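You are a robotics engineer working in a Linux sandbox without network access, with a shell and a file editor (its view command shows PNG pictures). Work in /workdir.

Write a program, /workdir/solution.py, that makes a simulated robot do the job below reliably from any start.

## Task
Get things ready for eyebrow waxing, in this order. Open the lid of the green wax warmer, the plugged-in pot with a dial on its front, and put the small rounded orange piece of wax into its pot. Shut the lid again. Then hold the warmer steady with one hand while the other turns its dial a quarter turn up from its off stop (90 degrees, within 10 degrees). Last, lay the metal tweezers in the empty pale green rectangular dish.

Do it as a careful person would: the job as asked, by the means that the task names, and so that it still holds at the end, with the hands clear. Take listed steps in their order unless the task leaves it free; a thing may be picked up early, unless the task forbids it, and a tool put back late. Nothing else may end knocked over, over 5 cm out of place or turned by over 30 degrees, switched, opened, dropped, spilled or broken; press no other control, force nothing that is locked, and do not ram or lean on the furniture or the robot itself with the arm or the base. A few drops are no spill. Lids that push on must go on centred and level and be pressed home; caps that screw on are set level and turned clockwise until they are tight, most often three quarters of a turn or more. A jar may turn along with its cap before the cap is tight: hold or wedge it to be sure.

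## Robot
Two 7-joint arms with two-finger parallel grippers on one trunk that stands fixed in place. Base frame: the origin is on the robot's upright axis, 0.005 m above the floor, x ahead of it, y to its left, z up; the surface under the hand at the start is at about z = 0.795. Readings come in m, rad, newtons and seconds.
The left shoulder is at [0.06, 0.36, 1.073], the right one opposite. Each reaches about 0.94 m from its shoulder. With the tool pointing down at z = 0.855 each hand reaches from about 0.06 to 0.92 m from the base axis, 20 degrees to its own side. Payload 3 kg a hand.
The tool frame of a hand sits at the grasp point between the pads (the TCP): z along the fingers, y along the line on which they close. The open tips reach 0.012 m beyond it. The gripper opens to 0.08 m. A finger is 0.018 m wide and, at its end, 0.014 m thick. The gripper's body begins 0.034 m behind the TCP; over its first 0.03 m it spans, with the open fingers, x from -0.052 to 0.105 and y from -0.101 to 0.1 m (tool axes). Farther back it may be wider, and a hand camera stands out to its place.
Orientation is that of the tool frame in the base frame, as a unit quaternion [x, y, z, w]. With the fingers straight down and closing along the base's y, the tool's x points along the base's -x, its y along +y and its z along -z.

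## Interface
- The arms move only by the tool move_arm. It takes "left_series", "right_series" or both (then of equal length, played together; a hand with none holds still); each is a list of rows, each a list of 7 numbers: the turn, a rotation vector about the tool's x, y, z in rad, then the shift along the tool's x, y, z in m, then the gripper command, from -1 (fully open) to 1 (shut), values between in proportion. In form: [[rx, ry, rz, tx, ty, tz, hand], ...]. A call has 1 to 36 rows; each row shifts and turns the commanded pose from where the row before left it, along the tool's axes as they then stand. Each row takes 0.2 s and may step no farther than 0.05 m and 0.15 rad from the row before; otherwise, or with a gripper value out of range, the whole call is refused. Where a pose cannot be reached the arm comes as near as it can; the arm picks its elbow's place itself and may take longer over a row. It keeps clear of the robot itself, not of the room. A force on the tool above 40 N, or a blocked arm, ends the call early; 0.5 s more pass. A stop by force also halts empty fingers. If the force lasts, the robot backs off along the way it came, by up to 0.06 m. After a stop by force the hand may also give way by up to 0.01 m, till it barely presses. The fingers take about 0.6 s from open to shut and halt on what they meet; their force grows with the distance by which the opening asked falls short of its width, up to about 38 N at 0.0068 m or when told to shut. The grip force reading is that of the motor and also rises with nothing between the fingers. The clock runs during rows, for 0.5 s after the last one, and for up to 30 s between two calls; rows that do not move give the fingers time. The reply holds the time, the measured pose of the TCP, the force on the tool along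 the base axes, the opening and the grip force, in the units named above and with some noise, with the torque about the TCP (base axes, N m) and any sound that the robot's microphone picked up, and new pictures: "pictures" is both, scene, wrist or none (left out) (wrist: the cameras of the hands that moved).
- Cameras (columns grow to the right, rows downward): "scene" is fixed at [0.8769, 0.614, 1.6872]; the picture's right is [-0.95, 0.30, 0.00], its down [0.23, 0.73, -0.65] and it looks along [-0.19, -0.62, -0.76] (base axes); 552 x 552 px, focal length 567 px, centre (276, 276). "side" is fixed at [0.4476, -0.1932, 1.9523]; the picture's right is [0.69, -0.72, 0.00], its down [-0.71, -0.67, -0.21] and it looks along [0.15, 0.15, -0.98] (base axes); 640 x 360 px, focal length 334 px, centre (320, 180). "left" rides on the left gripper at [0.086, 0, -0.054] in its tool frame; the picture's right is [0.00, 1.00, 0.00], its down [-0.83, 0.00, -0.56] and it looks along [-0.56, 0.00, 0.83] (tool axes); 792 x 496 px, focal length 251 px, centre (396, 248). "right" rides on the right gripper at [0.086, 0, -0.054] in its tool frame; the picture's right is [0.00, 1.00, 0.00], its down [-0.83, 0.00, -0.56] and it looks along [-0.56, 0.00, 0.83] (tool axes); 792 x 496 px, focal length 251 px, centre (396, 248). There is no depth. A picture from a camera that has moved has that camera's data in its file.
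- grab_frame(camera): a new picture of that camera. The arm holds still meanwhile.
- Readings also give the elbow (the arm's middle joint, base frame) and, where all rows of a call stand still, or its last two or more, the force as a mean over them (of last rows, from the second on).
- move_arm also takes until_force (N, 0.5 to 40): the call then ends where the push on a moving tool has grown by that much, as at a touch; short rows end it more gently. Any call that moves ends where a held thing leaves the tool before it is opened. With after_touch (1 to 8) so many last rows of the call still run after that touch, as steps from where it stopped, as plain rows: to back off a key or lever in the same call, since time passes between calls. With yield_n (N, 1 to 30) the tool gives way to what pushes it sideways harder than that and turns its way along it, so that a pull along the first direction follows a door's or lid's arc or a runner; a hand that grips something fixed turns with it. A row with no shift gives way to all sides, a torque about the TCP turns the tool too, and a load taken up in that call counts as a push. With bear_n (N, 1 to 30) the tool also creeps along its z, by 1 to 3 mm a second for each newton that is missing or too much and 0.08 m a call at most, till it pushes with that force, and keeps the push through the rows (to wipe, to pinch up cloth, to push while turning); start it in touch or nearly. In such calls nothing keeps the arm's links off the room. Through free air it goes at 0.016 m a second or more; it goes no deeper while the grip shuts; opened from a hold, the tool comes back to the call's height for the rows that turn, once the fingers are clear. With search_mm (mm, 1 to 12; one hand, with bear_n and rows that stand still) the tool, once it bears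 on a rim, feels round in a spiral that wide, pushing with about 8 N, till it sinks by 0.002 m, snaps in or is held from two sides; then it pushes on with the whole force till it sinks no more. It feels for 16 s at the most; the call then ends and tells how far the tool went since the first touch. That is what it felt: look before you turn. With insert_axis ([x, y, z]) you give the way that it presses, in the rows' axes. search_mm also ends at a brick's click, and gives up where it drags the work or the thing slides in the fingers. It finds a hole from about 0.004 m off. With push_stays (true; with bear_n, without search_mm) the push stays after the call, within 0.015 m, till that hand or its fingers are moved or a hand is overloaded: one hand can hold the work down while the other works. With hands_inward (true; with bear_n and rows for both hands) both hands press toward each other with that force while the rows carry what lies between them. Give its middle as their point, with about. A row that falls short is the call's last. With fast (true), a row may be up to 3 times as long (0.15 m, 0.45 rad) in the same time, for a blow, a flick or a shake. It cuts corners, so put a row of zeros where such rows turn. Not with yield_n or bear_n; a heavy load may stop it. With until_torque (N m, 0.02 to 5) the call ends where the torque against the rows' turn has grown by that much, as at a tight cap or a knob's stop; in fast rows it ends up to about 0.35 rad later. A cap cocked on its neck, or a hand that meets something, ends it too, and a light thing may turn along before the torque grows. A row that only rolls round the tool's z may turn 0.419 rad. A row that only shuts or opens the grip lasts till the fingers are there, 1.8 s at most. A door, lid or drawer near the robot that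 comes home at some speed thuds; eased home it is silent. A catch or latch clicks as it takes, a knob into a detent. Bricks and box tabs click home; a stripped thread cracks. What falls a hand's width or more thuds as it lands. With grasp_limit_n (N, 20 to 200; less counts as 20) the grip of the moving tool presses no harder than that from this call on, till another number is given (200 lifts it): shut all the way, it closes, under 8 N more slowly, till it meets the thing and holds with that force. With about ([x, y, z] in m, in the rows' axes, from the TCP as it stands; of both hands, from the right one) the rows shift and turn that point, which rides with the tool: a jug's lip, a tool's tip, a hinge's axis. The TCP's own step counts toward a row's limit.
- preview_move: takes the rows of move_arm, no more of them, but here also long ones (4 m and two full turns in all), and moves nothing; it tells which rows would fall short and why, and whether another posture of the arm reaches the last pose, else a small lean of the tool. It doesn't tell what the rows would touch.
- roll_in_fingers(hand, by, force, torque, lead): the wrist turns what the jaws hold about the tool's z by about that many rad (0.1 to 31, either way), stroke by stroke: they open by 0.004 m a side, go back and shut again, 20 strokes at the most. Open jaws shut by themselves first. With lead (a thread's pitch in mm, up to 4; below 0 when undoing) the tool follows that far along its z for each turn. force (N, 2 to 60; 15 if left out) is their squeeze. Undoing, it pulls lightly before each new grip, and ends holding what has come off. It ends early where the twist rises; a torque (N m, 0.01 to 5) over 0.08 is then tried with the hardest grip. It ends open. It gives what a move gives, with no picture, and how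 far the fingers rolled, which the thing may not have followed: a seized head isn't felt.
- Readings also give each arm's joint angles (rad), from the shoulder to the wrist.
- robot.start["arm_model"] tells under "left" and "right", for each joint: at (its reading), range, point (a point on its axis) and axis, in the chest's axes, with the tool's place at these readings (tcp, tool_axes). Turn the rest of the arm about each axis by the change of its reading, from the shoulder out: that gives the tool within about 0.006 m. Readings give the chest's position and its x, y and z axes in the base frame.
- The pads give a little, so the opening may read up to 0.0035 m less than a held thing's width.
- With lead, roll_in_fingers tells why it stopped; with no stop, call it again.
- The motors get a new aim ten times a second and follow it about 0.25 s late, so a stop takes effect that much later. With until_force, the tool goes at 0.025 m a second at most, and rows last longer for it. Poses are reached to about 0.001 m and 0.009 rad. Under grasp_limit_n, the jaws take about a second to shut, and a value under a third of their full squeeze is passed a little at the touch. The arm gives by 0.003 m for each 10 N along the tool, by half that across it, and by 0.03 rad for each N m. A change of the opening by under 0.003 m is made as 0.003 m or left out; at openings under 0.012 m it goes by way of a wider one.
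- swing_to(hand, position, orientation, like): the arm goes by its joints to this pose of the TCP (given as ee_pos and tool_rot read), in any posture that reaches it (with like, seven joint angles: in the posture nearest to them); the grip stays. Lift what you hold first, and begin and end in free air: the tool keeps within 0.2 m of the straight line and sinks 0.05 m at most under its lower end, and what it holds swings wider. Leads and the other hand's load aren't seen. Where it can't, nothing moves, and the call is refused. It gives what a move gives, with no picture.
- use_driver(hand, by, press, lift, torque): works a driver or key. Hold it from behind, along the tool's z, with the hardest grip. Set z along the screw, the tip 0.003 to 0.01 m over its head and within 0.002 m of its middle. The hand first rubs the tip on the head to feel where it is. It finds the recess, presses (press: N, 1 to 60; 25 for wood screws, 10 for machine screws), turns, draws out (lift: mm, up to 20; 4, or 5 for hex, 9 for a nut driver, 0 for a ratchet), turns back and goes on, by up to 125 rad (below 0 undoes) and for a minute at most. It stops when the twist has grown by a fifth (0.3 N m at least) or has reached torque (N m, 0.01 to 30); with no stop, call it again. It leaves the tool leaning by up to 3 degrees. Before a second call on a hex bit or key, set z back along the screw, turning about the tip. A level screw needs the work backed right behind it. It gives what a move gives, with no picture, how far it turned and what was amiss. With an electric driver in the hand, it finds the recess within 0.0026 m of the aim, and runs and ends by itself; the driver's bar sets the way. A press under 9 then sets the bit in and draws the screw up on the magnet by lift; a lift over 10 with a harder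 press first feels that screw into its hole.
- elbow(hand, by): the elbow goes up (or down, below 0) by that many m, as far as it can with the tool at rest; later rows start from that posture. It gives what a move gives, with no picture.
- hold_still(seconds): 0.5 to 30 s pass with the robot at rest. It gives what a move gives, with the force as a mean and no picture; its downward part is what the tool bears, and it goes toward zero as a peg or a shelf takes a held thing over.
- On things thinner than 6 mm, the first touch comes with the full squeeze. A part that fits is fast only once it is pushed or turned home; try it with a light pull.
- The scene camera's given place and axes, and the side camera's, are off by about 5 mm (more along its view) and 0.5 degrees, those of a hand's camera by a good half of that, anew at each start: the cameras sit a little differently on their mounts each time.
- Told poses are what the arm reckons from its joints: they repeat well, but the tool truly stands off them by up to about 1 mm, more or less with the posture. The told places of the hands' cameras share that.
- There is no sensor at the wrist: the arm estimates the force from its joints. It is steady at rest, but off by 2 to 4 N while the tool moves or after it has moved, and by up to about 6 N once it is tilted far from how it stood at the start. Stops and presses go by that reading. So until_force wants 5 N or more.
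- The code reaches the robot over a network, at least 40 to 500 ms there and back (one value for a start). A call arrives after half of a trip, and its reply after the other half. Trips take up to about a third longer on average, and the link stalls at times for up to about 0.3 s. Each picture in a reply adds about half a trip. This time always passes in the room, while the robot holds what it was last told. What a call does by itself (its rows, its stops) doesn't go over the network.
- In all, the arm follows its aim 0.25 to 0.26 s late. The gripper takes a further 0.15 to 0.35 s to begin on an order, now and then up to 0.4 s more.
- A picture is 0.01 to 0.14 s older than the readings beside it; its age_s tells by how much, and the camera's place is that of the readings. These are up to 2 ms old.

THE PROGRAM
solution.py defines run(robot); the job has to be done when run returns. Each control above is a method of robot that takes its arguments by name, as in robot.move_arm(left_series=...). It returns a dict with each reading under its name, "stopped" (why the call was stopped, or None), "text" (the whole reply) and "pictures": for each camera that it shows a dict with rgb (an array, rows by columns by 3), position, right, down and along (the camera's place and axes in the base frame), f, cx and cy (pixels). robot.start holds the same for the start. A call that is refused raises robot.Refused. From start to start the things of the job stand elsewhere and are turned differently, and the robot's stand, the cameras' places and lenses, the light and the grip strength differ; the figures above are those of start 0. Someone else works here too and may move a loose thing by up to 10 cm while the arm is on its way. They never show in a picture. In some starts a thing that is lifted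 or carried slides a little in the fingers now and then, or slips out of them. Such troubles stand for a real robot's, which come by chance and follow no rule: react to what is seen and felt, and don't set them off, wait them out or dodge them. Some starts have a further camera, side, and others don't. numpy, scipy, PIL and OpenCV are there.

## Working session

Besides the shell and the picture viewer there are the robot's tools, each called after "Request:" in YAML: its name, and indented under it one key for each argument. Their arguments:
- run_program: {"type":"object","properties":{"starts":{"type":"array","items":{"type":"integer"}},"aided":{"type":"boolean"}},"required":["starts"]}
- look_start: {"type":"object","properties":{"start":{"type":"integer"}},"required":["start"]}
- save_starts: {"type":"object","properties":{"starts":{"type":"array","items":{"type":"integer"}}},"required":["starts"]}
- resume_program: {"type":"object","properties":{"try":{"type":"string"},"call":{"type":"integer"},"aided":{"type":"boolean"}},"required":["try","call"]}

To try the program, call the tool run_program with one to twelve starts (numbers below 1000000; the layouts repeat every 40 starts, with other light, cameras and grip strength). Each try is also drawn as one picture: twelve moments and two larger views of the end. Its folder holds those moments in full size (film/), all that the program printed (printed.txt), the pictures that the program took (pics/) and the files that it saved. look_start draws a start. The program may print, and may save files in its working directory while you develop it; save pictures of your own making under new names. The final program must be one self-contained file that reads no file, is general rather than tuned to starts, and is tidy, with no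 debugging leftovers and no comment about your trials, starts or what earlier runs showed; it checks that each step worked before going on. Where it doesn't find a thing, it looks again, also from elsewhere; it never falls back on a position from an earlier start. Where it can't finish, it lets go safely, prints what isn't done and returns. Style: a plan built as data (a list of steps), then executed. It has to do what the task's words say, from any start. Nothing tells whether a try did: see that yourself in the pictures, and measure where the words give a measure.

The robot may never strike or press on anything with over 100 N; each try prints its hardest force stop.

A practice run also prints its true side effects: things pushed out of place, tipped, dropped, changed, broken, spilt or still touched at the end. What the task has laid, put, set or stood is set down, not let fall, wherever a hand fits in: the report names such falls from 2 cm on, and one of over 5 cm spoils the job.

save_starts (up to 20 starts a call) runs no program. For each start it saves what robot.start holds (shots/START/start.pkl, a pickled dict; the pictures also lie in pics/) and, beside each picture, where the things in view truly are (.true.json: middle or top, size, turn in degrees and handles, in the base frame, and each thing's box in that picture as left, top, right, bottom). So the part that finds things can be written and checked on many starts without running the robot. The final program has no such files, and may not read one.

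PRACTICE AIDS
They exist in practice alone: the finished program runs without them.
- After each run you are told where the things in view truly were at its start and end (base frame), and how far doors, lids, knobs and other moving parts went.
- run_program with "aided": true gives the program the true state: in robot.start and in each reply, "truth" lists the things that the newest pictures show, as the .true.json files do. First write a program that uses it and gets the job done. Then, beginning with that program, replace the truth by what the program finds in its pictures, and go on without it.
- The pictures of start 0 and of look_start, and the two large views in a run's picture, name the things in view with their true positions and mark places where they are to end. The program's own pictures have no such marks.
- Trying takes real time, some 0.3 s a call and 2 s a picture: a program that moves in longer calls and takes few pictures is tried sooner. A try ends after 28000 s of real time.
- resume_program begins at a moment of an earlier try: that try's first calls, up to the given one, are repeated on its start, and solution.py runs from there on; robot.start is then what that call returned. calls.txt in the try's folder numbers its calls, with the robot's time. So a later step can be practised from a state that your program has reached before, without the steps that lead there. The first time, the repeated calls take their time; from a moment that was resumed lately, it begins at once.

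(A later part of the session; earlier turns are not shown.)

```bash
cd /workdir && mkdir -p dev && cat > dev/common.py <<'E'
import pickle, json, glob, os, numpy as np
def starts():
    return sorted(int(s) for s in os.listdir('/workdir/shots') if os.path.exists(f'/workdir/shots/{s}/start.pkl'))
def load(s):
    return pickle.load(open(f'/workdir/shots/{s}/start.pkl','rb'))
def truth(s):
    out={}
    for f in sorted(glob.glob(f'/workdir/shots/{s}/pics/*.true.json')):
        cam=f.split('_')[-1].split('.')[0]
        for t in json.load(open(f))['things']:
            e=out.setdefault(t['name'],dict(t,cams=[]))
            if 'box' in t: e['cams'].append(cam)
    return out
E
cd dev && python - <<'E'
from common import *
for s in starts():
    t=truth(s); d=load(s)
    print('==',s, list(d['pictures']), d['left_ee_pos'], d['right_ee_pos'], 'scene',d['pictures']['scene']['position'], d['pictures']['scene']['rgb'].shape, d['pictures']['left']['f'], d['pictures']['left']['rgb'].shape)
    for n in ['wax warmer','wax warmer lid','wax warmer dial','wax block','tweezers','wax dish','makeup mirror head']:
        if n in t:
            e=t[n]; print('   ',n,{k:v for k,v in e.items() if k not in('name','box','moves','tilt')})
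        else: print('   ',n,'MISSING')
E
```

```text
== 0 ['scene', 'right', 'left', 'side'] [0.5923, 0.2337, 1.234] [0.6087, -0.2152, 1.2224] scene [0.8769 0.614  1.6872] (552, 552, 3) 250.7 (496, 792, 3)
    wax warmer {'centre': [0.877, 0.028, 0.844], 'size': [0.15, 0.157, 0.098], 'yaw': -90.0, 'foot_top_z': [0.795, 0.893], 'cams': ['left', 'right', 'scene', 'side']}
    wax warmer lid {'centre': [0.88, 0.028, 0.903], 'handles': [[0.805, 0.028, 0.897]], 'axis': [0.01, 1.0, 0.0], 'pivot': [0.949, 0.027, 0.896], 'now': -0.0, 'shut_open': [0.0, 100.0], 'cams': ['left', 'right', 'scene', 'side']}
    wax warmer dial {'centre': [0.792, 0.038, 0.836], 'handles': [[0.788, 0.038, 0.836]], 'axis': [1.0, -0.01, 0.0], 'pivot': [0.798, 0.038, 0.836], 'now': 0.0, 'shut_open': [0.0, 140.0], 'cams': ['left', 'right', 'scene', 'side']}
    wax block {'centre': [0.551, 0.372, 0.804], 'size': [0.032, 0.032, 0.018], 'yaw': -79.0, 'foot_top_z': [0.795, 0.813], 'cams': ['left', 'right', 'scene', 'side']}
    tweezers {'centre': [0.484, 0.157, 0.798], 'size': [0.017, 0.091, 0.006], 'yaw': -124.0, 'foot_top_z': [0.795, 0.801], 'cams': ['left', 'right', 'scene', 'side']}
    wax dish {'centre': [0.484, -0.334, 0.804], 'size': [0.13, 0.095, 0.018], 'yaw': 109.0, 'foot_top_z': [0.795, 0.813], 'cams': ['left', 'right', 'scene', 'side']}
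    makeup mirror head {'centre': [0.9, -0.212, 1.027], 'handles': [[0.9, -0.212, 1.117]], 'axis': [0.01, 1.0, 0.0], 'pivot': [0.9, -0.212, 1.027], 'now': 0.0, 'shut_open': [0.0, 40.0], 'cams': ['left', 'right', 'scene', 'side']}
== 1 ['scene', 'right', 'left', 'side'] [0.5658, 0.2104, 1.2676] [0.5629, -0.325, 1.1924] scene [0.8537 0.3588 1.7453] (552, 552, 3) 250.7 (496, 792, 3)
    wax warmer {'centre': [0.877, -0.064, 0.844], 'size': [0.15, 0.157, 0.098], 'yaw': -95.0, 'foot_top_z': [0.795, 0.893], 'cams': ['left', 'right', 'scene', 'side']}
    wax warmer lid {'centre': [0.88, -0.064, 0.904], 'handles': [[0.805, -0.057, 0.897]], 'axis': [0.09, 1.0, 0.0], 'pivot': [0.948, -0.07, 0.896], 'now': -0.0, 'shut_open': [0.0, 100.0], 'cams': ['left', 'right', 'scene', 'side']}
    wax warmer dial {'centre': [0.792, -0.046, 0.836], 'handles': [[0.789, -0.046, 0.836]], 'axis': [1.0, -0.09, 0.0], 'pivot': [0.799, -0.047, 0.836], 'now': 0.0, 'shut_open': [0.0, 140.0], 'cams': ['left', 'right', 'scene', 'side']}
    wax block {'centre': [0.474, 0.156, 0.804], 'size': [0.032, 0.032, 0.018], 'yaw': -167.0, 'foot_top_z': [0.795, 0.813], 'cams': ['left', 'right', 'scene', 'side']}
    tweezers {'centre': [0.401, -0.214, 0.798], 'size': [0.017, 0.091, 0.006], 'yaw': 20.0, 'foot_top_z': [0.795, 0.801], 'cams': ['left', 'right', 'scene', 'side']}
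    wax dish {'centre': [0.441, -0.408, 0.804], 'size': [0.13, 0.095, 0.018], 'yaw': 148.0, 'foot_top_z': [0.795, 0.813], 'cams': ['left', 'right', 'scene', 'side']}
    makeup mirror head {'centre': [0.88, -0.305, 1.027], 'handles': [[0.88, -0.305, 1.117]], 'axis': [0.09, 1.0, 0.0], 'pivot': [0.88, -0.305, 1.027], 'now': 0.0, 'shut_open': [0.0, 40.0], 'cams': ['left', 'right', 'scene', 'side']}
== 3 ['scene', 'right', 'left', 'side'] [0.6362, 0.2201, 1.1994] [0.4719, -0.2542, 1.2364] scene [ 0.8221 -0.5937  1.7508] (552, 552, 3) 250.7 (496, 792, 3)
    wax warmer {'centre': [0.847, 0.025, 0.855], 'size': [0.15, 0.157, 0.098], 'yaw': -88.0, 'foot_top_z': [0.806, 0.904], 'cams': ['left', 'right', 'scene', 'side']}
    wax warmer lid {'centre': [0.85, 0.025, 0.915], 'handles': [[0.775, 0.022, 0.908]], 'axis': [-0.04, 1.0, 0.0], 'pivot': [0.919, 0.028, 0.907], 'now': -0.0, 'shut_open': [0.0, 100.0], 'cams': ['left', 'right', 'scene', 'side']}
    wax warmer dial {'centre': [0.761, 0.032, 0.847], 'handles': [[0.758, 0.032, 0.847]], 'axis': [1.0, 0.04, 0.0], 'pivot': [0.768, 0.032, 0.847], 'now': 0.0, 'shut_open': [0.0, 140.0], 'cams': ['left', 'right', 'scene', 'side']}
    wax block {'centre': [0.715, 0.067, 0.815], 'size': [0.032, 0.032, 0.018], 'yaw': 124.0, 'foot_top_z': [0.806, 0.824], 'cams': ['left', 'right', 'scene', 'side']}
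    tweezers {'centre': [0.408, -0.062, 0.809], 'size': [0.017, 0.091, 0.006], 'yaw': 50.0, 'foot_top_z': [0.806, 0.812], 'cams': ['right', 'scene', 'side']}
    wax dish {'centre': [0.488, -0.362, 0.815], 'size': [0.13, 0.095, 0.018], 'yaw': -133.0, 'foot_top_z': [0.806, 0.824], 'cams': ['left', 'right', 'scene', 'side']}
    makeup mirror head MISSING
== 4 ['scene', 'right', 'left', 'side'] [0.5724, 0.2866, 1.168] [0.5785, -0.2774, 1.263] scene [0.8702 0.564  1.5903] (552, 552, 3) 250.7 (496, 792, 3)
    wax warmer {'centre': [0.857, -0.013, 0.846], 'size': [0.15, 0.157, 0.098], 'yaw': -87.0, 'foot_top_z': [0.797, 0.895], 'cams': ['left', 'right', 'scene', 'side']}
    wax warmer lid {'centre': [0.859, -0.013, 0.906], 'handles': [[0.784, -0.016, 0.899]], 'axis': [-0.05, 1.0, 0.0], 'pivot': [0.928, -0.009, 0.898], 'now': -0.0, 'shut_open': [0.0, 100.0], 'cams': ['left', 'right', 'scene', 'side']}
    wax warmer dial {'centre': [0.77, -0.007, 0.838], 'handles': [[0.767, -0.007, 0.838]], 'axis': [1.0, 0.05, 0.0], 'pivot': [0.777, -0.007, 0.838], 'now': 0.0, 'shut_open': [0.0, 140.0], 'cams': ['left', 'right', 'scene', 'side']}
    wax block {'centre': [0.367, 0.198, 0.806], 'size': [0.032, 0.032, 0.018], 'yaw': 159.0, 'foot_top_z': [0.797, 0.815], 'cams': ['scene', 'side']}
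    tweezers {'centre': [0.401, 0.101, 0.8], 'size': [0.017, 0.091, 0.006], 'yaw': -174.0, 'foot_top_z': [0.797, 0.803], 'cams': ['left', 'right', 'scene', 'side']}
    wax dish {'centre': [0.487, -0.158, 0.806], 'size': [0.13, 0.095, 0.018], 'yaw': -112.0, 'foot_top_z': [0.797, 0.815], 'cams': ['left', 'right', 'scene', 'side']}
    makeup mirror head {'centre': [0.893, -0.251, 1.029], 'handles': [[0.893, -0.251, 1.119]], 'axis': [-0.05, 1.0, 0.0], 'pivot': [0.893, -0.251, 1.029], 'now': 0.0, 'shut_open': [0.0, 40.0], 'cams': ['left', 'right', 'scene', 'side']}
== 5 ['scene', 'right', 'left', 'side'] [0.5739, 0.2041, 1.265] [0.4759, -0.2166, 1.1995] scene [0.7324 0.6725 1.4887] (552, 552, 3) 250.7 (496, 792, 3)
    wax warmer {'centre': [0.854, -0.066, 0.839], 'size': [0.15, 0.157, 0.098], 'yaw': -96.0, 'foot_top_z': [0.79, 0.888], 'cams': ['left', 'right', 'scene', 'side']}
    wax warmer lid {'centre': [0.862, -0.067, 0.917], 'handles': [[0.788, -0.058, 0.932]], 'axis': [0.11, 0.99, 0.0], 'pivot': [0.926, -0.074, 0.891], 'now': 16.1, 'shut_open': [0.0, 100.0], 'cams': ['left', 'right', 'scene', 'side']}
    wax warmer dial {'centre': [0.77, -0.046, 0.831], 'handles': [[0.767, -0.046, 0.831]], 'axis': [0.99, -0.11, 0.0], 'pivot': [0.777, -0.047, 0.831], 'now': 0.0, 'shut_open': [0.0, 140.0], 'cams': ['left', 'right', 'scene', 'side']}
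    wax block {'centre': [0.494, 0.184, 0.799], 'size': [0.032, 0.032, 0.018], 'yaw': 126.0, 'foot_top_z': [0.79, 0.808], 'cams': ['left', 'right', 'scene', 'side']}
    tweezers {'centre': [0.622, -0.09, 0.793], 'size': [0.017, 0.091, 0.006], 'yaw': 169.0, 'foot_top_z': [0.79, 0.796], 'cams': ['left', 'right', 'scene', 'side']}
    wax dish {'centre': [0.44, -0.233, 0.799], 'size': [0.13, 0.095, 0.018], 'yaw': -5.0, 'foot_top_z': [0.79, 0.808], 'cams': ['left', 'right', 'scene', 'side']}
    makeup mirror head {'centre': [0.862, -0.32, 1.022], 'handles': [[0.862, -0.32, 1.112]], 'axis': [0.1, 0.99, 0.0], 'pivot': [0.862, -0.32, 1.022], 'now': 0.0, 'shut_open': [0.0, 40.0], 'cams': ['left', 'right', 'scene', 'side']}
== 6 ['scene', 'right', 'left', 'side'] [0.6574, 0.0888, 1.1853] [0.6036, -0.3411, 1.1951] scene [0.3664 0.571  1.4913] (552, 552, 3) 250.7 (496, 792, 3)
    wax warmer {'centre': [0.785, -0.128, 0.847], 'size': [0.15, 0.157, 0.098], 'yaw': -96.0, 'foot_top_z': [0.798, 0.896], 'cams': ['left', 'right', 'scene', 'side']}
    wax warmer lid {'centre': [0.79, -0.129, 0.92], 'handles': [[0.716, -0.121, 0.928]], 'axis': [0.11, 0.99, 0.0], 'pivot': [0.856, -0.136, 0.899], 'now': 11.0, 'shut_open': [0.0, 100.0], 'cams': ['left', 'right', 'scene', 'side']}
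    wax warmer dial {'centre': [0.701, -0.109, 0.839], 'handles': [[0.697, -0.108, 0.839]], 'axis': [0.99, -0.11, 0.0], 'pivot': [0.707, -0.11, 0.839], 'now': 0.0, 'shut_open': [0.0, 140.0], 'cams': ['left', 'right', 'scene', 'side']}
    wax block {'centre': [0.349, 0.134, 0.807], 'size': [0.032, 0.032, 0.018], 'yaw': -154.0, 'foot_top_z': [0.798, 0.816], 'cams': ['scene', 'side']}
    tweezers {'centre': [0.333, 0.042, 0.801], 'size': [0.017, 0.091, 0.006], 'yaw': -140.0, 'foot_top_z': [0.798, 0.804], 'cams': ['scene']}
    wax dish {'centre': [0.318, -0.473, 0.807], 'size': [0.13, 0.095, 0.018], 'yaw': -94.0, 'foot_top_z': [0.798, 0.816], 'cams': ['scene', 'side']}
    makeup mirror head {'centre': [0.782, -0.369, 1.03], 'handles': [[0.782, -0.369, 1.12]], 'axis': [0.11, 0.99, 0.0], 'pivot': [0.782, -0.369, 1.03], 'now': 0.0, 'shut_open': [0.0, 40.0], 'cams': ['left', 'right', 'scene', 'side']}
== 9 ['scene', 'right', 'left', 'side'] [0.6282, 0.1924, 1.173] [0.5292, -0.2667, 1.1803] scene [0.9202 0.4523 1.5856] (552, 552, 3) 250.7 (496, 792, 3)
    wax warmer {'centre': [0.83, -0.054, 0.845], 'size': [0.15, 0.157, 0.098], 'yaw': -84.0, 'foot_top_z': [0.796, 0.894], 'cams': ['left', 'right', 'scene', 'side']}
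    wax warmer lid {'centre': [0.833, -0.053, 0.905], 'handles': [[0.758, -0.062, 0.898]], 'axis': [-0.11, 0.99, 0.0], 'pivot': [0.901, -0.046, 0.897], 'now': -0.0, 'shut_open': [0.0, 100.0], 'cams': ['left', 'right', 'scene', 'side']}
    wax warmer dial {'centre': [0.743, -0.053, 0.837], 'handles': [[0.74, -0.054, 0.837]], 'axis': [0.99, 0.11, 0.0], 'pivot': [0.75, -0.053, 0.837], 'now': 0.0, 'shut_open': [0.0, 140.0], 'cams': ['left', 'right', 'scene', 'side']}
    wax block {'centre': [0.663, -0.053, 0.805], 'size': [0.032, 0.032, 0.018], 'yaw': -64.0, 'foot_top_z': [0.796, 0.814], 'cams': ['left', 'right', 'scene', 'side']}
    tweezers {'centre': [0.383, -0.022, 0.799], 'size': [0.017, 0.091, 0.006], 'yaw': 24.0, 'foot_top_z': [0.796, 0.802], 'cams': ['right', 'scene', 'side']}
    wax dish {'centre': [0.455, -0.347, 0.805], 'size': [0.13, 0.095, 0.018], 'yaw': 101.0, 'foot_top_z': [0.796, 0.814], 'cams': ['left', 'right', 'scene', 'side']}
    makeup mirror head {'centre': [0.862, -0.288, 1.028], 'handles': [[0.862, -0.288, 1.118]], 'axis': [0.01, 1.0, 0.0], 'pivot': [0.862, -0.288, 1.028], 'now': 0.0, 'shut_open': [0.0, 40.0], 'cams': ['left', 'right', 'scene', 'side']}
== 11 ['scene', 'right', 'left', 'side'] [0.4733, 0.1054, 1.2372] [0.5688, -0.3297, 1.2678] scene [0.917  0.5217 1.5158] (552, 552, 3) 250.7 (496, 792, 3)
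    wax warmer {'centre': [0.879, -0.051, 0.842], 'size': [0.15, 0.157, 0.098], 'yaw': -89.0, 'foot_top_z': [0.793, 0.891], 'cams': ['left', 'right', 'scene', 'side']}
    wax warmer lid {'centre': [0.885, -0.051, 0.915], 'handles': [[0.81, -0.052, 0.924]], 'axis': [-0.02, 1.0, 0.0], 'pivot': [0.951, -0.05, 0.894], 'now': 11.9, 'shut_open': [0.0, 100.0], 'cams': ['left', 'right', 'scene', 'side']}
    wax warmer dial {'centre': [0.793, -0.042, 0.834], 'handles': [[0.79, -0.042, 0.834]], 'axis': [1.0, 0.02, 0.0], 'pivot': [0.8, -0.042, 0.834], 'now': 0.0, 'shut_open': [0.0, 140.0], 'cams': ['left', 'right', 'scene', 'side']}
    wax block {'centre': [0.385, 0.036, 0.802], 'size': [0.032, 0.032, 0.018], 'yaw': 151.0, 'foot_top_z': [0.793, 0.811], 'cams': ['left', 'right', 'scene', 'side']}
    tweezers {'centre': [0.569, 0.087, 0.796], 'size': [0.017, 0.091, 0.006], 'yaw': 51.0, 'foot_top_z': [0.793, 0.799], 'cams': ['left', 'right', 'scene', 'side']}
    wax dish {'centre': [0.441, -0.386, 0.802], 'size': [0.13, 0.095, 0.018], 'yaw': 73.0, 'foot_top_z': [0.793, 0.811], 'cams': ['left', 'right', 'scene', 'side']}
    makeup mirror head {'centre': [0.87, -0.309, 1.025], 'handles': [[0.87, -0.309, 1.115]], 'axis': [0.1, 0.99, 0.0], 'pivot': [0.87, -0.309, 1.025], 'now': 0.0, 'shut_open': [0.0, 40.0], 'cams': ['left', 'right', 'scene', 'side']}
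== 12 ['scene', 'right', 'left', 'side'] [0.5101, 0.1958, 1.2533] [0.6047, -0.1569, 1.2127] scene [0.7966 0.4968 1.6582] (552, 552, 3) 250.7 (496, 792, 3)
    wax warmer {'centre': [0.803, 0.019, 0.842], 'size': [0.15, 0.157, 0.098], 'yaw': -86.0, 'foot_top_z': [0.793, 0.891], 'cams': ['left', 'right', 'scene', 'side']}
    wax warmer lid {'centre': [0.806, 0.02, 0.902], 'handles': [[0.73, 0.014, 0.895]], 'axis': [-0.07, 1.0, 0.0], 'pivot': [0.874, 0.024, 0.894], 'now': -0.0, 'shut_open': [0.0, 100.0], 'cams': ['left', 'right', 'scene', 'side']}
    wax warmer dial {'centre': [0.716, 0.023, 0.834], 'handles': [[0.713, 0.023, 0.834]], 'axis': [1.0, 0.07, 0.0], 'pivot': [0.723, 0.024, 0.834], 'now': 0.0, 'shut_open': [0.0, 140.0], 'cams': ['left', 'right', 'scene', 'side']}
    wax block {'centre': [0.403, 0.177, 0.802], 'size': [0.032, 0.032, 0.018], 'yaw': 119.0, 'foot_top_z': [0.793, 0.811], 'cams': ['left', 'scene', 'side']}
    tweezers {'centre': [0.489, 0.092, 0.796], 'size': [0.017, 0.091, 0.006], 'yaw': 42.0, 'foot_top_z': [0.793, 0.799], 'cams': ['left', 'right', 'scene', 'side']}
    wax dish {'centre': [0.452, -0.049, 0.802], 'size': [0.13, 0.095, 0.018], 'yaw': 163.0, 'foot_top_z': [0.793, 0.811], 'cams': ['left', 'right', 'scene', 'side']}
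    makeup mirror head {'centre': [0.843, -0.218, 1.025], 'handles': [[0.843, -0.218, 1.115]], 'axis': [-0.07, 1.0, 0.0], 'pivot': [0.843, -0.218, 1.025], 'now': 0.0, 'shut_open': [0.0, 40.0], 'cams': ['left', 'right', 'scene', 'side']}
== 13 ['scene', 'right', 'left', 'side'] [0.5696, 0.1249, 1.2253] [0.4614, -0.2325, 1.1836] scene [0.8932 0.3221 1.6805] (552, 552, 3) 250.7 (496, 792, 3)
    wax warmer {'centre': [0.808, -0.082, 0.858], 'size': [0.15, 0.157, 0.098], 'yaw': -92.0, 'foot_top_z': [0.809, 0.907], 'cams': ['left', 'right', 'scene', 'side']}
    wax warmer lid {'centre': [0.812, -0.083, 0.926], 'handles': [[0.737, -0.08, 0.929]], 'axis': [0.03, 1.0, 0.0], 'pivot': [0.88, -0.085, 0.91], 'now': 7.2, 'shut_open': [0.0, 100.0], 'cams': ['left', 'right', 'scene', 'side']}
    wax warmer dial {'centre': [0.723, -0.07, 0.85], 'handles': [[0.719, -0.07, 0.85]], 'axis': [1.0, -0.03, 0.0], 'pivot': [0.729, -0.07, 0.85], 'now': 0.0, 'shut_open': [0.0, 140.0], 'cams': ['left', 'right', 'scene', 'side']}
    wax block {'centre': [0.516, 0.102, 0.818], 'size': [0.032, 0.032, 0.018], 'yaw': -114.0, 'foot_top_z': [0.809, 0.827], 'cams': ['left', 'right', 'scene', 'side']}
    tweezers {'centre': [0.413, -0.189, 0.812], 'size': [0.017, 0.091, 0.006], 'yaw': -148.0, 'foot_top_z': [0.809, 0.815], 'cams': ['left', 'right', 'scene', 'side']}
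    wax dish {'centre': [0.399, -0.331, 0.818], 'size': [0.13, 0.095, 0.018], 'yaw': -33.0, 'foot_top_z': [0.809, 0.827], 'cams': ['left', 'right', 'scene', 'side']}
    makeup mirror head {'centre': [0.824, -0.323, 1.041], 'handles': [[0.824, -0.323, 1.131]], 'axis': [0.03, 1.0, 0.0], 'pivot': [0.824, -0.323, 1.041], 'now': 0.0, 'shut_open': [0.0, 40.0], 'cams': ['left', 'right', 'scene', 'side']}
== 14 ['scene', 'right', 'left', 'side'] [0.606, 0.1797, 1.1717] [0.4795, -0.224, 1.2472] scene [ 0.7451 -0.6433  1.7149] (552, 552, 3) 250.7 (496, 792, 3)
< truncated lines 83-147 >
...], 'yaw': -92.0, 'foot_top_z': [0.805, 0.903], 'cams': ['left', 'right', 'scene', 'side']}
    wax warmer lid {'centre': [0.835, -0.045, 0.913], 'handles': [[0.76, -0.042, 0.907]], 'axis': [0.03, 1.0, 0.0], 'pivot': [0.904, -0.047, 0.906], 'now': -0.0, 'shut_open': [0.0, 100.0], 'cams': ['left', 'right', 'scene', 'side']}
    wax warmer dial {'centre': [0.747, -0.032, 0.846], 'handles': [[0.744, -0.032, 0.846]], 'axis': [1.0, -0.03, 0.0], 'pivot': [0.753, -0.032, 0.846], 'now': 0.0, 'shut_open': [0.0, 140.0], 'cams': ['left', 'right', 'scene', 'side']}
    wax block {'centre': [0.562, 0.015, 0.814], 'size': [0.032, 0.032, 0.018], 'yaw': -161.0, 'foot_top_z': [0.805, 0.823], 'cams': ['left', 'right', 'scene', 'side']}
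    tweezers {'centre': [0.525, 0.185, 0.808], 'size': [0.017, 0.091, 0.006], 'yaw': -174.0, 'foot_top_z': [0.805, 0.811], 'cams': ['left', 'right', 'scene', 'side']}
    wax dish {'centre': [0.459, -0.19, 0.814], 'size': [0.13, 0.095, 0.018], 'yaw': -152.0, 'foot_top_z': [0.805, 0.823], 'cams': ['left', 'right', 'scene', 'side']}
    makeup mirror head {'centre': [0.848, -0.285, 1.037], 'handles': [[0.848, -0.285, 1.127]], 'axis': [0.03, 1.0, 0.0], 'pivot': [0.848, -0.285, 1.037], 'now': 0.0, 'shut_open': [0.0, 40.0], 'cams': ['left', 'right', 'scene', 'side']}
== 27 ['scene', 'right', 'left', 'side'] [0.5976, 0.3114, 1.2251] [0.5513, -0.2621, 1.2536] scene [ 0.86   -0.3911  1.7476] (552, 552, 3) 250.7 (496, 792, 3)
    wax warmer {'centre': [0.83, 0.04, 0.859], 'size': [0.15, 0.157, 0.098], 'yaw': -83.0, 'foot_top_z': [0.81, 0.908], 'cams': ['left', 'right', 'scene', 'side']}
    wax warmer lid {'centre': [0.833, 0.04, 0.918], 'handles': [[0.759, 0.031, 0.912]], 'axis': [-0.12, 0.99, 0.0], 'pivot': [0.901, 0.049, 0.911], 'now': -0.0, 'shut_open': [0.0, 100.0], 'cams': ['left', 'right', 'scene', 'side']}
    wax warmer dial {'centre': [0.744, 0.04, 0.851], 'handles': [[0.741, 0.039, 0.851]], 'axis': [0.99, 0.12, 0.0], 'pivot': [0.751, 0.04, 0.851], 'now': 0.0, 'shut_open': [0.0, 140.0], 'cams': ['left', 'right', 'scene', 'side']}
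    wax block {'centre': [0.388, 0.044, 0.819], 'size': [0.032, 0.032, 0.018], 'yaw': 165.0, 'foot_top_z': [0.81, 0.828], 'cams': ['right', 'scene', 'side']}
    tweezers {'centre': [0.482, -0.038, 0.813], 'size': [0.017, 0.091, 0.006], 'yaw': 115.0, 'foot_top_z': [0.81, 0.816], 'cams': ['left', 'right', 'scene', 'side']}
    wax dish {'centre': [0.39, -0.194, 0.819], 'size': [0.13, 0.095, 0.018], 'yaw': 33.0, 'foot_top_z': [0.81, 0.828], 'cams': ['left', 'right', 'scene', 'side']}
    makeup mirror head {'centre': [0.883, -0.196, 1.042], 'handles': [[0.883, -0.196, 1.132]], 'axis': [-0.12, 0.99, 0.0], 'pivot': [0.883, -0.196, 1.042], 'now': 0.0, 'shut_open': [0.0, 40.0], 'cams': ['left', 'right', 'scene', 'side']}
== 29 ['scene', 'right', 'left', 'side'] [0.4974, 0.1301, 1.1879] [0.5029, -0.2481, 1.2722] scene [0.9003 0.6946 1.8575] (552, 552, 3) 250.7 (496, 792, 3)
    wax warmer {'centre': [0.808, -0.042, 0.853], 'size': [0.15, 0.157, 0.098], 'yaw': -91.0, 'foot_top_z': [0.804, 0.902], 'cams': ['left', 'right', 'scene', 'side']}
    wax warmer lid {'centre': [0.811, -0.042, 0.912], 'handles': [[0.736, -0.04, 0.906]], 'axis': [0.02, 1.0, 0.0], 'pivot': [0.88, -0.044, 0.905], 'now': -0.0, 'shut_open': [0.0, 100.0], 'cams': ['left', 'right', 'scene', 'side']}
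    wax warmer dial {'centre': [0.723, -0.03, 0.845], 'handles': [[0.719, -0.03, 0.845]], 'axis': [1.0, -0.02, 0.0], 'pivot': [0.729, -0.03, 0.845], 'now': 0.0, 'shut_open': [0.0, 140.0], 'cams': ['left', 'right', 'scene', 'side']}
    wax block {'centre': [0.323, -0.017, 0.813], 'size': [0.032, 0.032, 0.018], 'yaw': -59.0, 'foot_top_z': [0.804, 0.822], 'cams': ['left', 'right', 'scene', 'side']}
    tweezers {'centre': [0.337, 0.085, 0.807], 'size': [0.017, 0.091, 0.006], 'yaw': 114.0, 'foot_top_z': [0.804, 0.81], 'cams': ['left', 'right', 'scene', 'side']}
    wax dish {'centre': [0.445, -0.379, 0.813], 'size': [0.13, 0.095, 0.018], 'yaw': -179.0, 'foot_top_z': [0.804, 0.822], 'cams': ['left', 'right', 'scene', 'side']}
    makeup mirror head {'centre': [0.826, -0.283, 1.036], 'handles': [[0.826, -0.283, 1.126]], 'axis': [0.02, 1.0, 0.0], 'pivot': [0.826, -0.283, 1.036], 'now': 0.0, 'shut_open': [0.0, 40.0], 'cams': ['left', 'right', 'scene', 'side']}
== 30 ['scene', 'right', 'left', 'side'] [0.4558, 0.264, 1.2231] [0.4695, -0.121, 1.2416] scene [0.765  0.7516 1.5949] (552, 552, 3) 250.7 (496, 792, 3)
    wax warmer {'centre': [0.817, 0.01, 0.849], 'size': [0.15, 0.157, 0.098], 'yaw': -92.0, 'foot_top_z': [0.8, 0.898], 'cams': ['left', 'right', 'scene', 'side']}
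    wax warmer lid {'centre': [0.82, 0.009, 0.909], 'handles': [[0.745, 0.012, 0.902]], 'axis': [0.04, 1.0, 0.0], 'pivot': [0.889, 0.007, 0.901], 'now': -0.0, 'shut_open': [0.0, 100.0], 'cams': ['left', 'right', 'scene', 'side']}
    wax warmer dial {'centre': [0.732, 0.023, 0.841], 'handles': [[0.729, 0.023, 0.841]], 'axis': [1.0, -0.04, 0.0], 'pivot': [0.738, 0.022, 0.841], 'now': 0.0, 'shut_open': [0.0, 140.0], 'cams': ['left', 'right', 'scene', 'side']}
    wax block {'centre': [0.565, 0.377, 0.809], 'size': [0.032, 0.032, 0.018], 'yaw': -41.0, 'foot_top_z': [0.8, 0.818], 'cams': ['left', 'right', 'scene', 'side']}
    tweezers {'centre': [0.437, 0.213, 0.803], 'size': [0.017, 0.091, 0.006], 'yaw': 0.0, 'foot_top_z': [0.8, 0.806], 'cams': ['left', 'right', 'scene', 'side']}
    wax dish {'centre': [0.392, -0.291, 0.809], 'size': [0.13, 0.095, 0.018], 'yaw': 79.0, 'foot_top_z': [0.8, 0.818], 'cams': ['left', 'right', 'scene', 'side']}
    makeup mirror head {'centre': [0.832, -0.231, 1.032], 'handles': [[0.832, -0.231, 1.122]], 'axis': [0.04, 1.0, 0.0], 'pivot': [0.832, -0.231, 1.032], 'now': 0.0, 'shut_open': [0.0, 40.0], 'cams': ['left', 'right', 'scene', 'side']}
== 31 ['scene', 'right', 'left', 'side'] [0.5038, 0.1785, 1.2033] [0.5568, -0.2834, 1.2739] scene [0.7129 0.7065 1.4773] (552, 552, 3) 250.7 (496, 792, 3)
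    wax warmer {'centre': [0.839, -0.015, 0.848], 'size': [0.15, 0.157, 0.098], 'yaw': -88.0, 'foot_top_z': [0.799, 0.897], 'cams': ['left', 'right', 'scene', 'side']}
    wax warmer lid {'centre': [0.842, -0.015, 0.908], 'handles': [[0.767, -0.017, 0.901]], 'axis': [-0.03, 1.0, 0.0], 'pivot': [0.911, -0.013, 0.9], 'now': -0.0, 'shut_open': [0.0, 100.0], 'cams': ['left', 'right', 'scene', 'side']}
    wax warmer dial {'centre': [0.753, -0.007, 0.84], 'handles': [[0.75, -0.007, 0.84]], 'axis': [1.0, 0.03, 0.0], 'pivot': [0.76, -0.007, 0.84], 'now': 0.0, 'shut_open': [0.0, 140.0], 'cams': ['left', 'right', 'scene', 'side']}
    wax block {'centre': [0.394, 0.238, 0.808], 'size': [0.032, 0.032, 0.018], 'yaw': 5.0, 'foot_top_z': [0.799, 0.817], 'cams': ['left', 'right', 'scene', 'side']}
    tweezers {'centre': [0.497, -0.062, 0.802], 'size': [0.017, 0.091, 0.006], 'yaw': -179.0, 'foot_top_z': [0.799, 0.805], 'cams': ['left', 'right', 'scene', 'side']}
    wax dish {'centre': [0.442, -0.213, 0.808], 'size': [0.13, 0.095, 0.018], 'yaw': -67.0, 'foot_top_z': [0.799, 0.817], 'cams': ['left', 'right', 'scene', 'side']}
    makeup mirror head {'centre': [0.87, -0.254, 1.031], 'handles': [[0.87, -0.254, 1.121]], 'axis': [-0.03, 1.0, 0.0], 'pivot': [0.87, -0.254, 1.031], 'now': 0.0, 'shut_open': [0.0, 40.0], 'cams': ['left', 'right', 'scene', 'side']}
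== 32 ['scene', 'right', 'left', 'side'] [0.605, 0.2115, 1.2224] [0.4769, -0.3074, 1.248] scene [ 0.8398 -0.4975  1.688 ] (552, 552, 3) 250.7 (496, 792, 3)
    wax warmer {'centre': [0.852, -0.105, 0.845], 'size': [0.15, 0.157, 0.098], 'yaw': -96.0, 'foot_top_z': [0.796, 0.894], 'cams': ['left', 'right', 'scene', 'side']}
    wax warmer lid {'centre': [0.859, -0.105, 0.92], 'handles': [[0.784, -0.098, 0.93]], 'axis': [0.1, 0.99, 0.0], 'pivot': [0.924, -0.112, 0.897], 'now': 12.9, 'shut_open': [0.0, 100.0], 'cams': ['left', 'right', 'scene', 'side']}
    wax warmer dial {'centre': [0.768, -0.086, 0.837], 'handles': [[0.765, -0.086, 0.837]], 'axis': [0.99, -0.1, 0.0], 'pivot': [0.775, -0.087, 0.837], 'now': 0.0, 'shut_open': [0.0, 140.0], 'cams': ['left', 'right', 'scene', 'side']}
    wax block {'centre': [0.667, -0.093, 0.805], 'size': [0.032, 0.032, 0.018], 'yaw': 68.0, 'foot_top_z': [0.796, 0.814], 'cams': ['left', 'right', 'scene', 'side']}
    tweezers {'centre': [0.362, -0.129, 0.799], 'size': [0.017, 0.091, 0.006], 'yaw': 20.0, 'foot_top_z': [0.796, 0.802], 'cams': ['right', 'scene', 'side']}
    wax dish {'centre': [0.487, -0.17, 0.805], 'size': [0.13, 0.095, 0.018], 'yaw': -27.0, 'foot_top_z': [0.796, 0.814], 'cams': ['left', 'right', 'scene', 'side']}
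    makeup mirror head {'centre': [0.851, -0.346, 1.028], 'handles': [[0.851, -0.346, 1.118]], 'axis': [0.1, 0.99, 0.0], 'pivot': [0.851, -0.346, 1.028], 'now': 0.0, 'shut_open': [0.0, 40.0], 'cams': ['left', 'right', 'scene', 'side']}
== 33 ['scene', 'right', 'left', 'side'] [0.4669, 0.2425, 1.1973] [0.5092, -0.1268, 1.1897] scene [0.683  0.7496 1.5355] (552, 552, 3) 250.7 (496, 792, 3)
    wax warmer {'centre': [0.849, 0.138, 0.846], 'size': [0.15, 0.157, 0.098], 'yaw': -65.0, 'foot_top_z': [0.797, 0.895], 'cams': ['left', 'right', 'scene', 'side']}
    wax warmer lid {'centre': [0.852, 0.139, 0.905], 'handles': [[0.784, 0.107, 0.899]], 'axis': [-0.43, 0.9, 0.0], 'pivot': [0.914, 0.168, 0.898], 'now': -0.0, 'shut_open': [0.0, 100.0], 'cams': ['left', 'right', 'scene', 'side']}
    wax warmer dial {'centre': [0.767, 0.11, 0.838], 'handles': [[0.764, 0.109, 0.838]], 'axis': [0.9, 0.43, 0.0], 'pivot': [0.773, 0.113, 0.838], 'now': 0.0, 'shut_open': [0.0, 140.0], 'cams': ['left', 'right', 'scene', 'side']}
    wax block {'centre': [0.576, 0.227, 0.806], 'size': [0.032, 0.032, 0.018], 'yaw': -85.0, 'foot_top_z': [0.797, 0.815], 'cams': ['left', 'right', 'scene', 'side']}
    tweezers {'centre': [0.533, 0.133, 0.8], 'size': [0.017, 0.091, 0.006], 'yaw': 142.0, 'foot_top_z': [0.797, 0.803], 'cams': ['left', 'right', 'scene', 'side']}
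    wax dish {'centre': [0.445, -0.256, 0.806], 'size': [0.13, 0.095, 0.018], 'yaw': 14.0, 'foot_top_z': [0.797, 0.815], 'cams': ['left', 'right', 'scene', 'side']}
    makeup mirror head {'centre': [0.866, -0.113, 1.029], 'handles': [[0.866, -0.113, 1.119]], 'axis': [-0.04, 1.0, 0.0], 'pivot': [0.866, -0.113, 1.029], 'now': 0.0, 'shut_open': [0.0, 40.0], 'cams': ['left', 'right', 'scene', 'side']}
== 35 ['scene', 'right', 'left', 'side'] [0.5882, 0.1962, 1.2676] [0.5781, -0.2608, 1.224] scene [0.8376 0.4973 1.7358] (552, 552, 3) 250.7 (496, 792, 3)
    wax warmer {'centre': [0.876, 0.031, 0.858], 'size': [0.15, 0.157, 0.098], 'yaw': -85.0, 'foot_top_z': [0.809, 0.907], 'cams': ['left', 'right', 'scene', 'side']}
    wax warmer lid {'centre': [0.882, 0.031, 0.932], 'handles': [[0.808, 0.025, 0.941]], 'axis': [-0.08, 1.0, 0.0], 'pivot': [0.948, 0.036, 0.91], 'now': 12.2, 'shut_open': [0.0, 100.0], 'cams': ['left', 'right', 'scene', 'side']}
    wax warmer dial {'centre': [0.79, 0.034, 0.85], 'handles': [[0.787, 0.034, 0.85]], 'axis': [1.0, 0.08, 0.0], 'pivot': [0.797, 0.035, 0.85], 'now': 0.0, 'shut_open': [0.0, 140.0], 'cams': ['left', 'right', 'scene', 'side']}
    wax block {'centre': [0.38, 0.263, 0.818], 'size': [0.032, 0.032, 0.018], 'yaw': -30.0, 'foot_top_z': [0.809, 0.827], 'cams': ['scene', 'side']}
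    tweezers {'centre': [0.453, -0.086, 0.812], 'size': [0.017, 0.091, 0.006], 'yaw': -135.0, 'foot_top_z': [0.809, 0.815], 'cams': ['left', 'right', 'scene', 'side']}
    wax dish {'centre': [0.463, -0.313, 0.818], 'size': [0.13, 0.095, 0.018], 'yaw': -19.0, 'foot_top_z': [0.809, 0.827], 'cams': ['left', 'right', 'scene', 'side']}
    makeup mirror head {'centre': [0.919, -0.207, 1.041], 'handles': [[0.919, -0.207, 1.131]], 'axis': [-0.08, 1.0, 0.0], 'pivot': [0.919, -0.207, 1.041], 'now': 0.0, 'shut_open': [0.0, 40.0], 'cams': ['left', 'right', 'scene', 'side']}
== 36 ['scene', 'right', 'left', 'side'] [0.4906, 0.2452, 1.2493] [0.5084, -0.2335, 1.2463] scene [0.8177 0.6099 1.5709] (552, 552, 3) 250.7 (496, 792, 3)
    wax warmer {'centre': [0.841, 0.019, 0.856], 'size': [0.15, 0.157, 0.098], 'yaw': -85.0, 'foot_top_z': [0.807, 0.905], 'cams': ['left', 'right', 'scene', 'side']}
    wax warmer lid {'centre': [0.844, 0.019, 0.916], 'handles': [[0.769, 0.013, 0.909]], 'axis': [-0.09, 1.0, 0.0], 'pivot': [0.912, 0.025, 0.908], 'now': -0.0, 'shut_open': [0.0, 100.0], 'cams': ['left', 'right', 'scene', 'side']}
    wax warmer dial {'centre': [0.755, 0.022, 0.848], 'handles': [[0.752, 0.021, 0.848]], 'axis': [1.0, 0.09, 0.0], 'pivot': [0.761, 0.022, 0.848], 'now': 0.0, 'shut_open': [0.0, 140.0], 'cams': ['left', 'right', 'scene', 'side']}
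    wax block {'centre': [0.474, 0.16, 0.816], 'size': [0.032, 0.032, 0.018], 'yaw': -127.0, 'foot_top_z': [0.807, 0.825], 'cams': ['left', 'right', 'scene', 'side']}
    tweezers {'centre': [0.538, 0.155, 0.81], 'size': [0.017, 0.091, 0.006], 'yaw': 165.0, 'foot_top_z': [0.807, 0.813], 'cams': ['left', 'right', 'scene', 'side']}
    wax dish {'centre': [0.476, -0.267, 0.816], 'size': [0.13, 0.095, 0.018], 'yaw': 13.0, 'foot_top_z': [0.807, 0.825], 'cams': ['left', 'right', 'scene', 'side']}
    makeup mirror head {'centre': [0.886, -0.218, 1.039], 'handles': [[0.886, -0.218, 1.129]], 'axis': [-0.09, 1.0, 0.0], 'pivot': [0.886, -0.218, 1.039], 'now': 0.0, 'shut_open': [0.0, 40.0], 'cams': ['left', 'right', 'scene', 'side']}
== 38 ['scene', 'right', 'left', 'side'] [0.5639, 0.0819, 1.2562] [0.4986, -0.3303, 1.2293] scene [0.8119 0.3804 1.6896] (552, 552, 3) 250.7 (496, 792, 3)
    wax warmer {'centre': [0.846, -0.119, 0.858], 'size': [0.15, 0.157, 0.098], 'yaw': -97.0, 'foot_top_z': [0.809, 0.907], 'cams': ['left', 'right', 'scene', 'side']}
    wax warmer lid {'centre': [0.853, -0.12, 0.935], 'handles': [[0.779, -0.111, 0.947]], 'axis': [0.12, 0.99, 0.0], 'pivot': [0.917, -0.128, 0.91], 'now': 14.1, 'shut_open': [0.0, 100.0], 'cams': ['left', 'right', 'scene', 'side']}
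    wax warmer dial {'centre': [0.762, -0.099, 0.85], 'handles': [[0.759, -0.098, 0.85]], 'axis': [0.99, -0.12, 0.0], 'pivot': [0.769, -0.1, 0.85], 'now': 0.0, 'shut_open': [0.0, 140.0], 'cams': ['left', 'right', 'scene', 'side']}
    wax block {'centre': [0.562, -0.031, 0.818], 'size': [0.032, 0.032, 0.018], 'yaw': -177.0, 'foot_top_z': [0.809, 0.827], 'cams': ['left', 'right', 'scene', 'side']}
    tweezers {'centre': [0.46, -0.136, 0.812], 'size': [0.017, 0.091, 0.006], 'yaw': 92.0, 'foot_top_z': [0.809, 0.815], 'cams': ['left', 'right', 'scene', 'side']}
    wax dish {'centre': [0.361, -0.377, 0.818], 'size': [0.13, 0.095, 0.018], 'yaw': 94.0, 'foot_top_z': [0.809, 0.827], 'cams': ['left', 'right', 'scene', 'side']}
    makeup mirror head {'centre': [0.84, -0.36, 1.041], 'handles': [[0.84, -0.36, 1.131]], 'axis': [0.12, 0.99, 0.0], 'pivot': [0.84, -0.36, 1.041], 'now': 0.0, 'shut_open': [0.0, 40.0], 'cams': ['left', 'right', 'scene', 'side']}
```

```bash
cd /workdir/dev && python - <<'E'
from common import *
for s in starts():
    t=truth(s); d=load(s)
    w=t['wax warmer']; l=t['wax warmer lid']; di=t['wax warmer dial']
    f=lambda n: (t[n]['centre'][:2], t[n].get('yaw')) if n in t else None
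    print(s,'side' in d['pictures'],'W',w['centre'][:2],w['yaw']+90,w['foot_top_z'][0],'lid',l['now'],'dial',di['now'],'wax',f('wax block')[0],'tw',f('tweezers'),'dish',f('wax dish'),'mir',(f('makeup mirror head') or [0])[0], t.get('makeup mirror head',{}).get('now'))
from PIL import Image
ss=starts()
for k in range(0,len(ss),12):
    im=Image.new('RGB',(4*480,3*480))
    for i,s in enumerate(ss[k:k+12]):
        im.paste(Image.fromarray(load(s)['pictures']['scene']['rgb']).resize((480,480)),((i%4)*480,(i//4)*480))
    im.save(f'/workdir/dev/m_scene{k//12}.jpg',quality=88)
E
```

```text
0 True W [0.877, 0.028] 0.0 0.795 lid -0.0 dial 0.0 wax [0.551, 0.372] tw ([0.484, 0.157], -124.0) dish ([0.484, -0.334], 109.0) mir [0.9, -0.212] 0.0
1 True W [0.877, -0.064] -5.0 0.795 lid -0.0 dial 0.0 wax [0.474, 0.156] tw ([0.401, -0.214], 20.0) dish ([0.441, -0.408], 148.0) mir [0.88, -0.305] 0.0
3 True W [0.847, 0.025] 2.0 0.806 lid -0.0 dial 0.0 wax [0.715, 0.067] tw ([0.408, -0.062], 50.0) dish ([0.488, -0.362], -133.0) mir 0 None
4 True W [0.857, -0.013] 3.0 0.797 lid -0.0 dial 0.0 wax [0.367, 0.198] tw ([0.401, 0.101], -174.0) dish ([0.487, -0.158], -112.0) mir [0.893, -0.251] 0.0
5 True W [0.854, -0.066] -6.0 0.79 lid 16.1 dial 0.0 wax [0.494, 0.184] tw ([0.622, -0.09], 169.0) dish ([0.44, -0.233], -5.0) mir [0.862, -0.32] 0.0
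6 True W [0.785, -0.128] -6.0 0.798 lid 11.0 dial 0.0 wax [0.349, 0.134] tw ([0.333, 0.042], -140.0) dish ([0.318, -0.473], -94.0) mir [0.782, -0.369] 0.0
9 True W [0.83, -0.054] 6.0 0.796 lid -0.0 dial 0.0 wax [0.663, -0.053] tw ([0.383, -0.022], 24.0) dish ([0.455, -0.347], 101.0) mir [0.862, -0.288] 0.0
11 True W [0.879, -0.051] 1.0 0.793 lid 11.9 dial 0.0 wax [0.385, 0.036] tw ([0.569, 0.087], 51.0) dish ([0.441, -0.386], 73.0) mir [0.87, -0.309] 0.0
12 True W [0.803, 0.019] 4.0 0.793 lid -0.0 dial 0.0 wax [0.403, 0.177] tw ([0.489, 0.092], 42.0) dish ([0.452, -0.049], 163.0) mir [0.843, -0.218] 0.0
13 True W [0.808, -0.082] -2.0 0.809 lid 7.2 dial 0.0 wax [0.516, 0.102] tw ([0.413, -0.189], -148.0) dish ([0.399, -0.331], -33.0) mir [0.824, -0.323] 0.0
14 True W [0.785, -0.043] -2.0 0.792 lid -0.0 dial 0.0 wax [0.302, 0.125] tw ([0.489, -0.037], -110.0) dish ([0.354, -0.378], -157.0) mir [0.802, -0.284] 0.0
15 True W [0.863, 0.021] -1.0 0.8 lid -0.0 dial 0.0 wax [0.52, 0.4] tw ([0.426, 0.107], -94.0) dish ([0.527, -0.18], 96.0) mir [0.883, -0.22] 0.0
16 True W [0.823, 0.07] 2.0 0.795 lid 18.9 dial 0.0 wax [0.572, 0.197] tw ([0.445, 0.127], 118.0) dish ([0.479, -0.077], 138.0) mir [0.856, -0.169] 0.0
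17 True W [0.862, -0.052] 0.0 0.793 lid 17.0 dial 0.0 wax [0.631, -0.065] tw ([0.53, 0.173], -159.0) dish ([0.432, -0.394], -176.0) mir [0.886, -0.292] 0.0
18 True W [0.837, 0.081] 6.0 0.797 lid 17.0 dial 0.0 wax [0.686, 0.207] tw ([0.352, 0.257], -28.0) dish ([0.497, -0.376], -131.0) mir [0.884, -0.156] 0.0
20 True W [0.833, -0.057] -4.0 0.796 lid 10.9 dial 0.0 wax [0.463, 0.067] tw ([0.491, -0.055], -172.0) dish ([0.447, -0.266], 142.0) mir [0.839, -0.298] 0.0
22 True W [0.83, -0.063] -3.0 0.803 lid -0.0 dial 0.0 wax [0.455, 0.211] tw ([0.632, 0.001], 141.0) dish ([0.369, -0.084], 162.0) mir [0.841, -0.304] 0.0
25 True W [0.842, 0.061] 4.0 0.808 lid 15.2 dial 0.0 wax [0.507, 0.222] tw ([0.47, 0.13], -75.0) dish ([0.416, -0.128], -81.0) mir [0.882, -0.177] 0.0
26 True W [0.832, -0.044] -2.0 0.805 lid -0.0 dial 0.0 wax [0.562, 0.015] tw ([0.525, 0.185], -174.0) dish ([0.459, -0.19], -152.0) mir [0.848, -0.285] 0.0
27 True W [0.83, 0.04] 7.0 0.81 lid -0.0 dial 0.0 wax [0.388, 0.044] tw ([0.482, -0.038], 115.0) dish ([0.39, -0.194], 33.0) mir [0.883, -0.196] 0.0
29 True W [0.808, -0.042] -1.0 0.804 lid -0.0 dial 0.0 wax [0.323, -0.017] tw ([0.337, 0.085], 114.0) dish ([0.445, -0.379], -179.0) mir [0.826, -0.283] 0.0
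30 True W [0.817, 0.01] -2.0 0.8 lid -0.0 dial 0.0 wax [0.565, 0.377] tw ([0.437, 0.213], 0.0) dish ([0.392, -0.291], 79.0) mir [0.832, -0.231] 0.0
31 True W [0.839, -0.015] 2.0 0.799 lid -0.0 dial 0.0 wax [0.394, 0.238] tw ([0.497, -0.062], -179.0) dish ([0.442, -0.213], -67.0) mir [0.87, -0.254] 0.0
32 True W [0.852, -0.105] -6.0 0.796 lid 12.9 dial 0.0 wax [0.667, -0.093] tw ([0.362, -0.129], 20.0) dish ([0.487, -0.17], -27.0) mir [0.851, -0.346] 0.0
33 True W [0.849, 0.138] 25.0 0.797 lid -0.0 dial 0.0 wax [0.576, 0.227] tw ([0.533, 0.133], 142.0) dish ([0.445, -0.256], 14.0) mir [0.866, -0.113] 0.0
35 True W [0.876, 0.031] 5.0 0.809 lid 12.2 dial 0.0 wax [0.38, 0.263] tw ([0.453, -0.086], -135.0) dish ([0.463, -0.313], -19.0) mir [0.919, -0.207] 0.0
36 True W [0.841, 0.019] 5.0 0.807 lid -0.0 dial 0.0 wax [0.474, 0.16] tw ([0.538, 0.155], 165.0) dish ([0.476, -0.267], 13.0) mir [0.886, -0.218] 0.0
38 True W [0.846, -0.119] -7.0 0.809 lid 14.1 dial 0.0 wax [0.562, -0.031] tw ([0.46, -0.136], 92.0) dish ([0.361, -0.377], 94.0) mir [0.84, -0.36] 0.0
```

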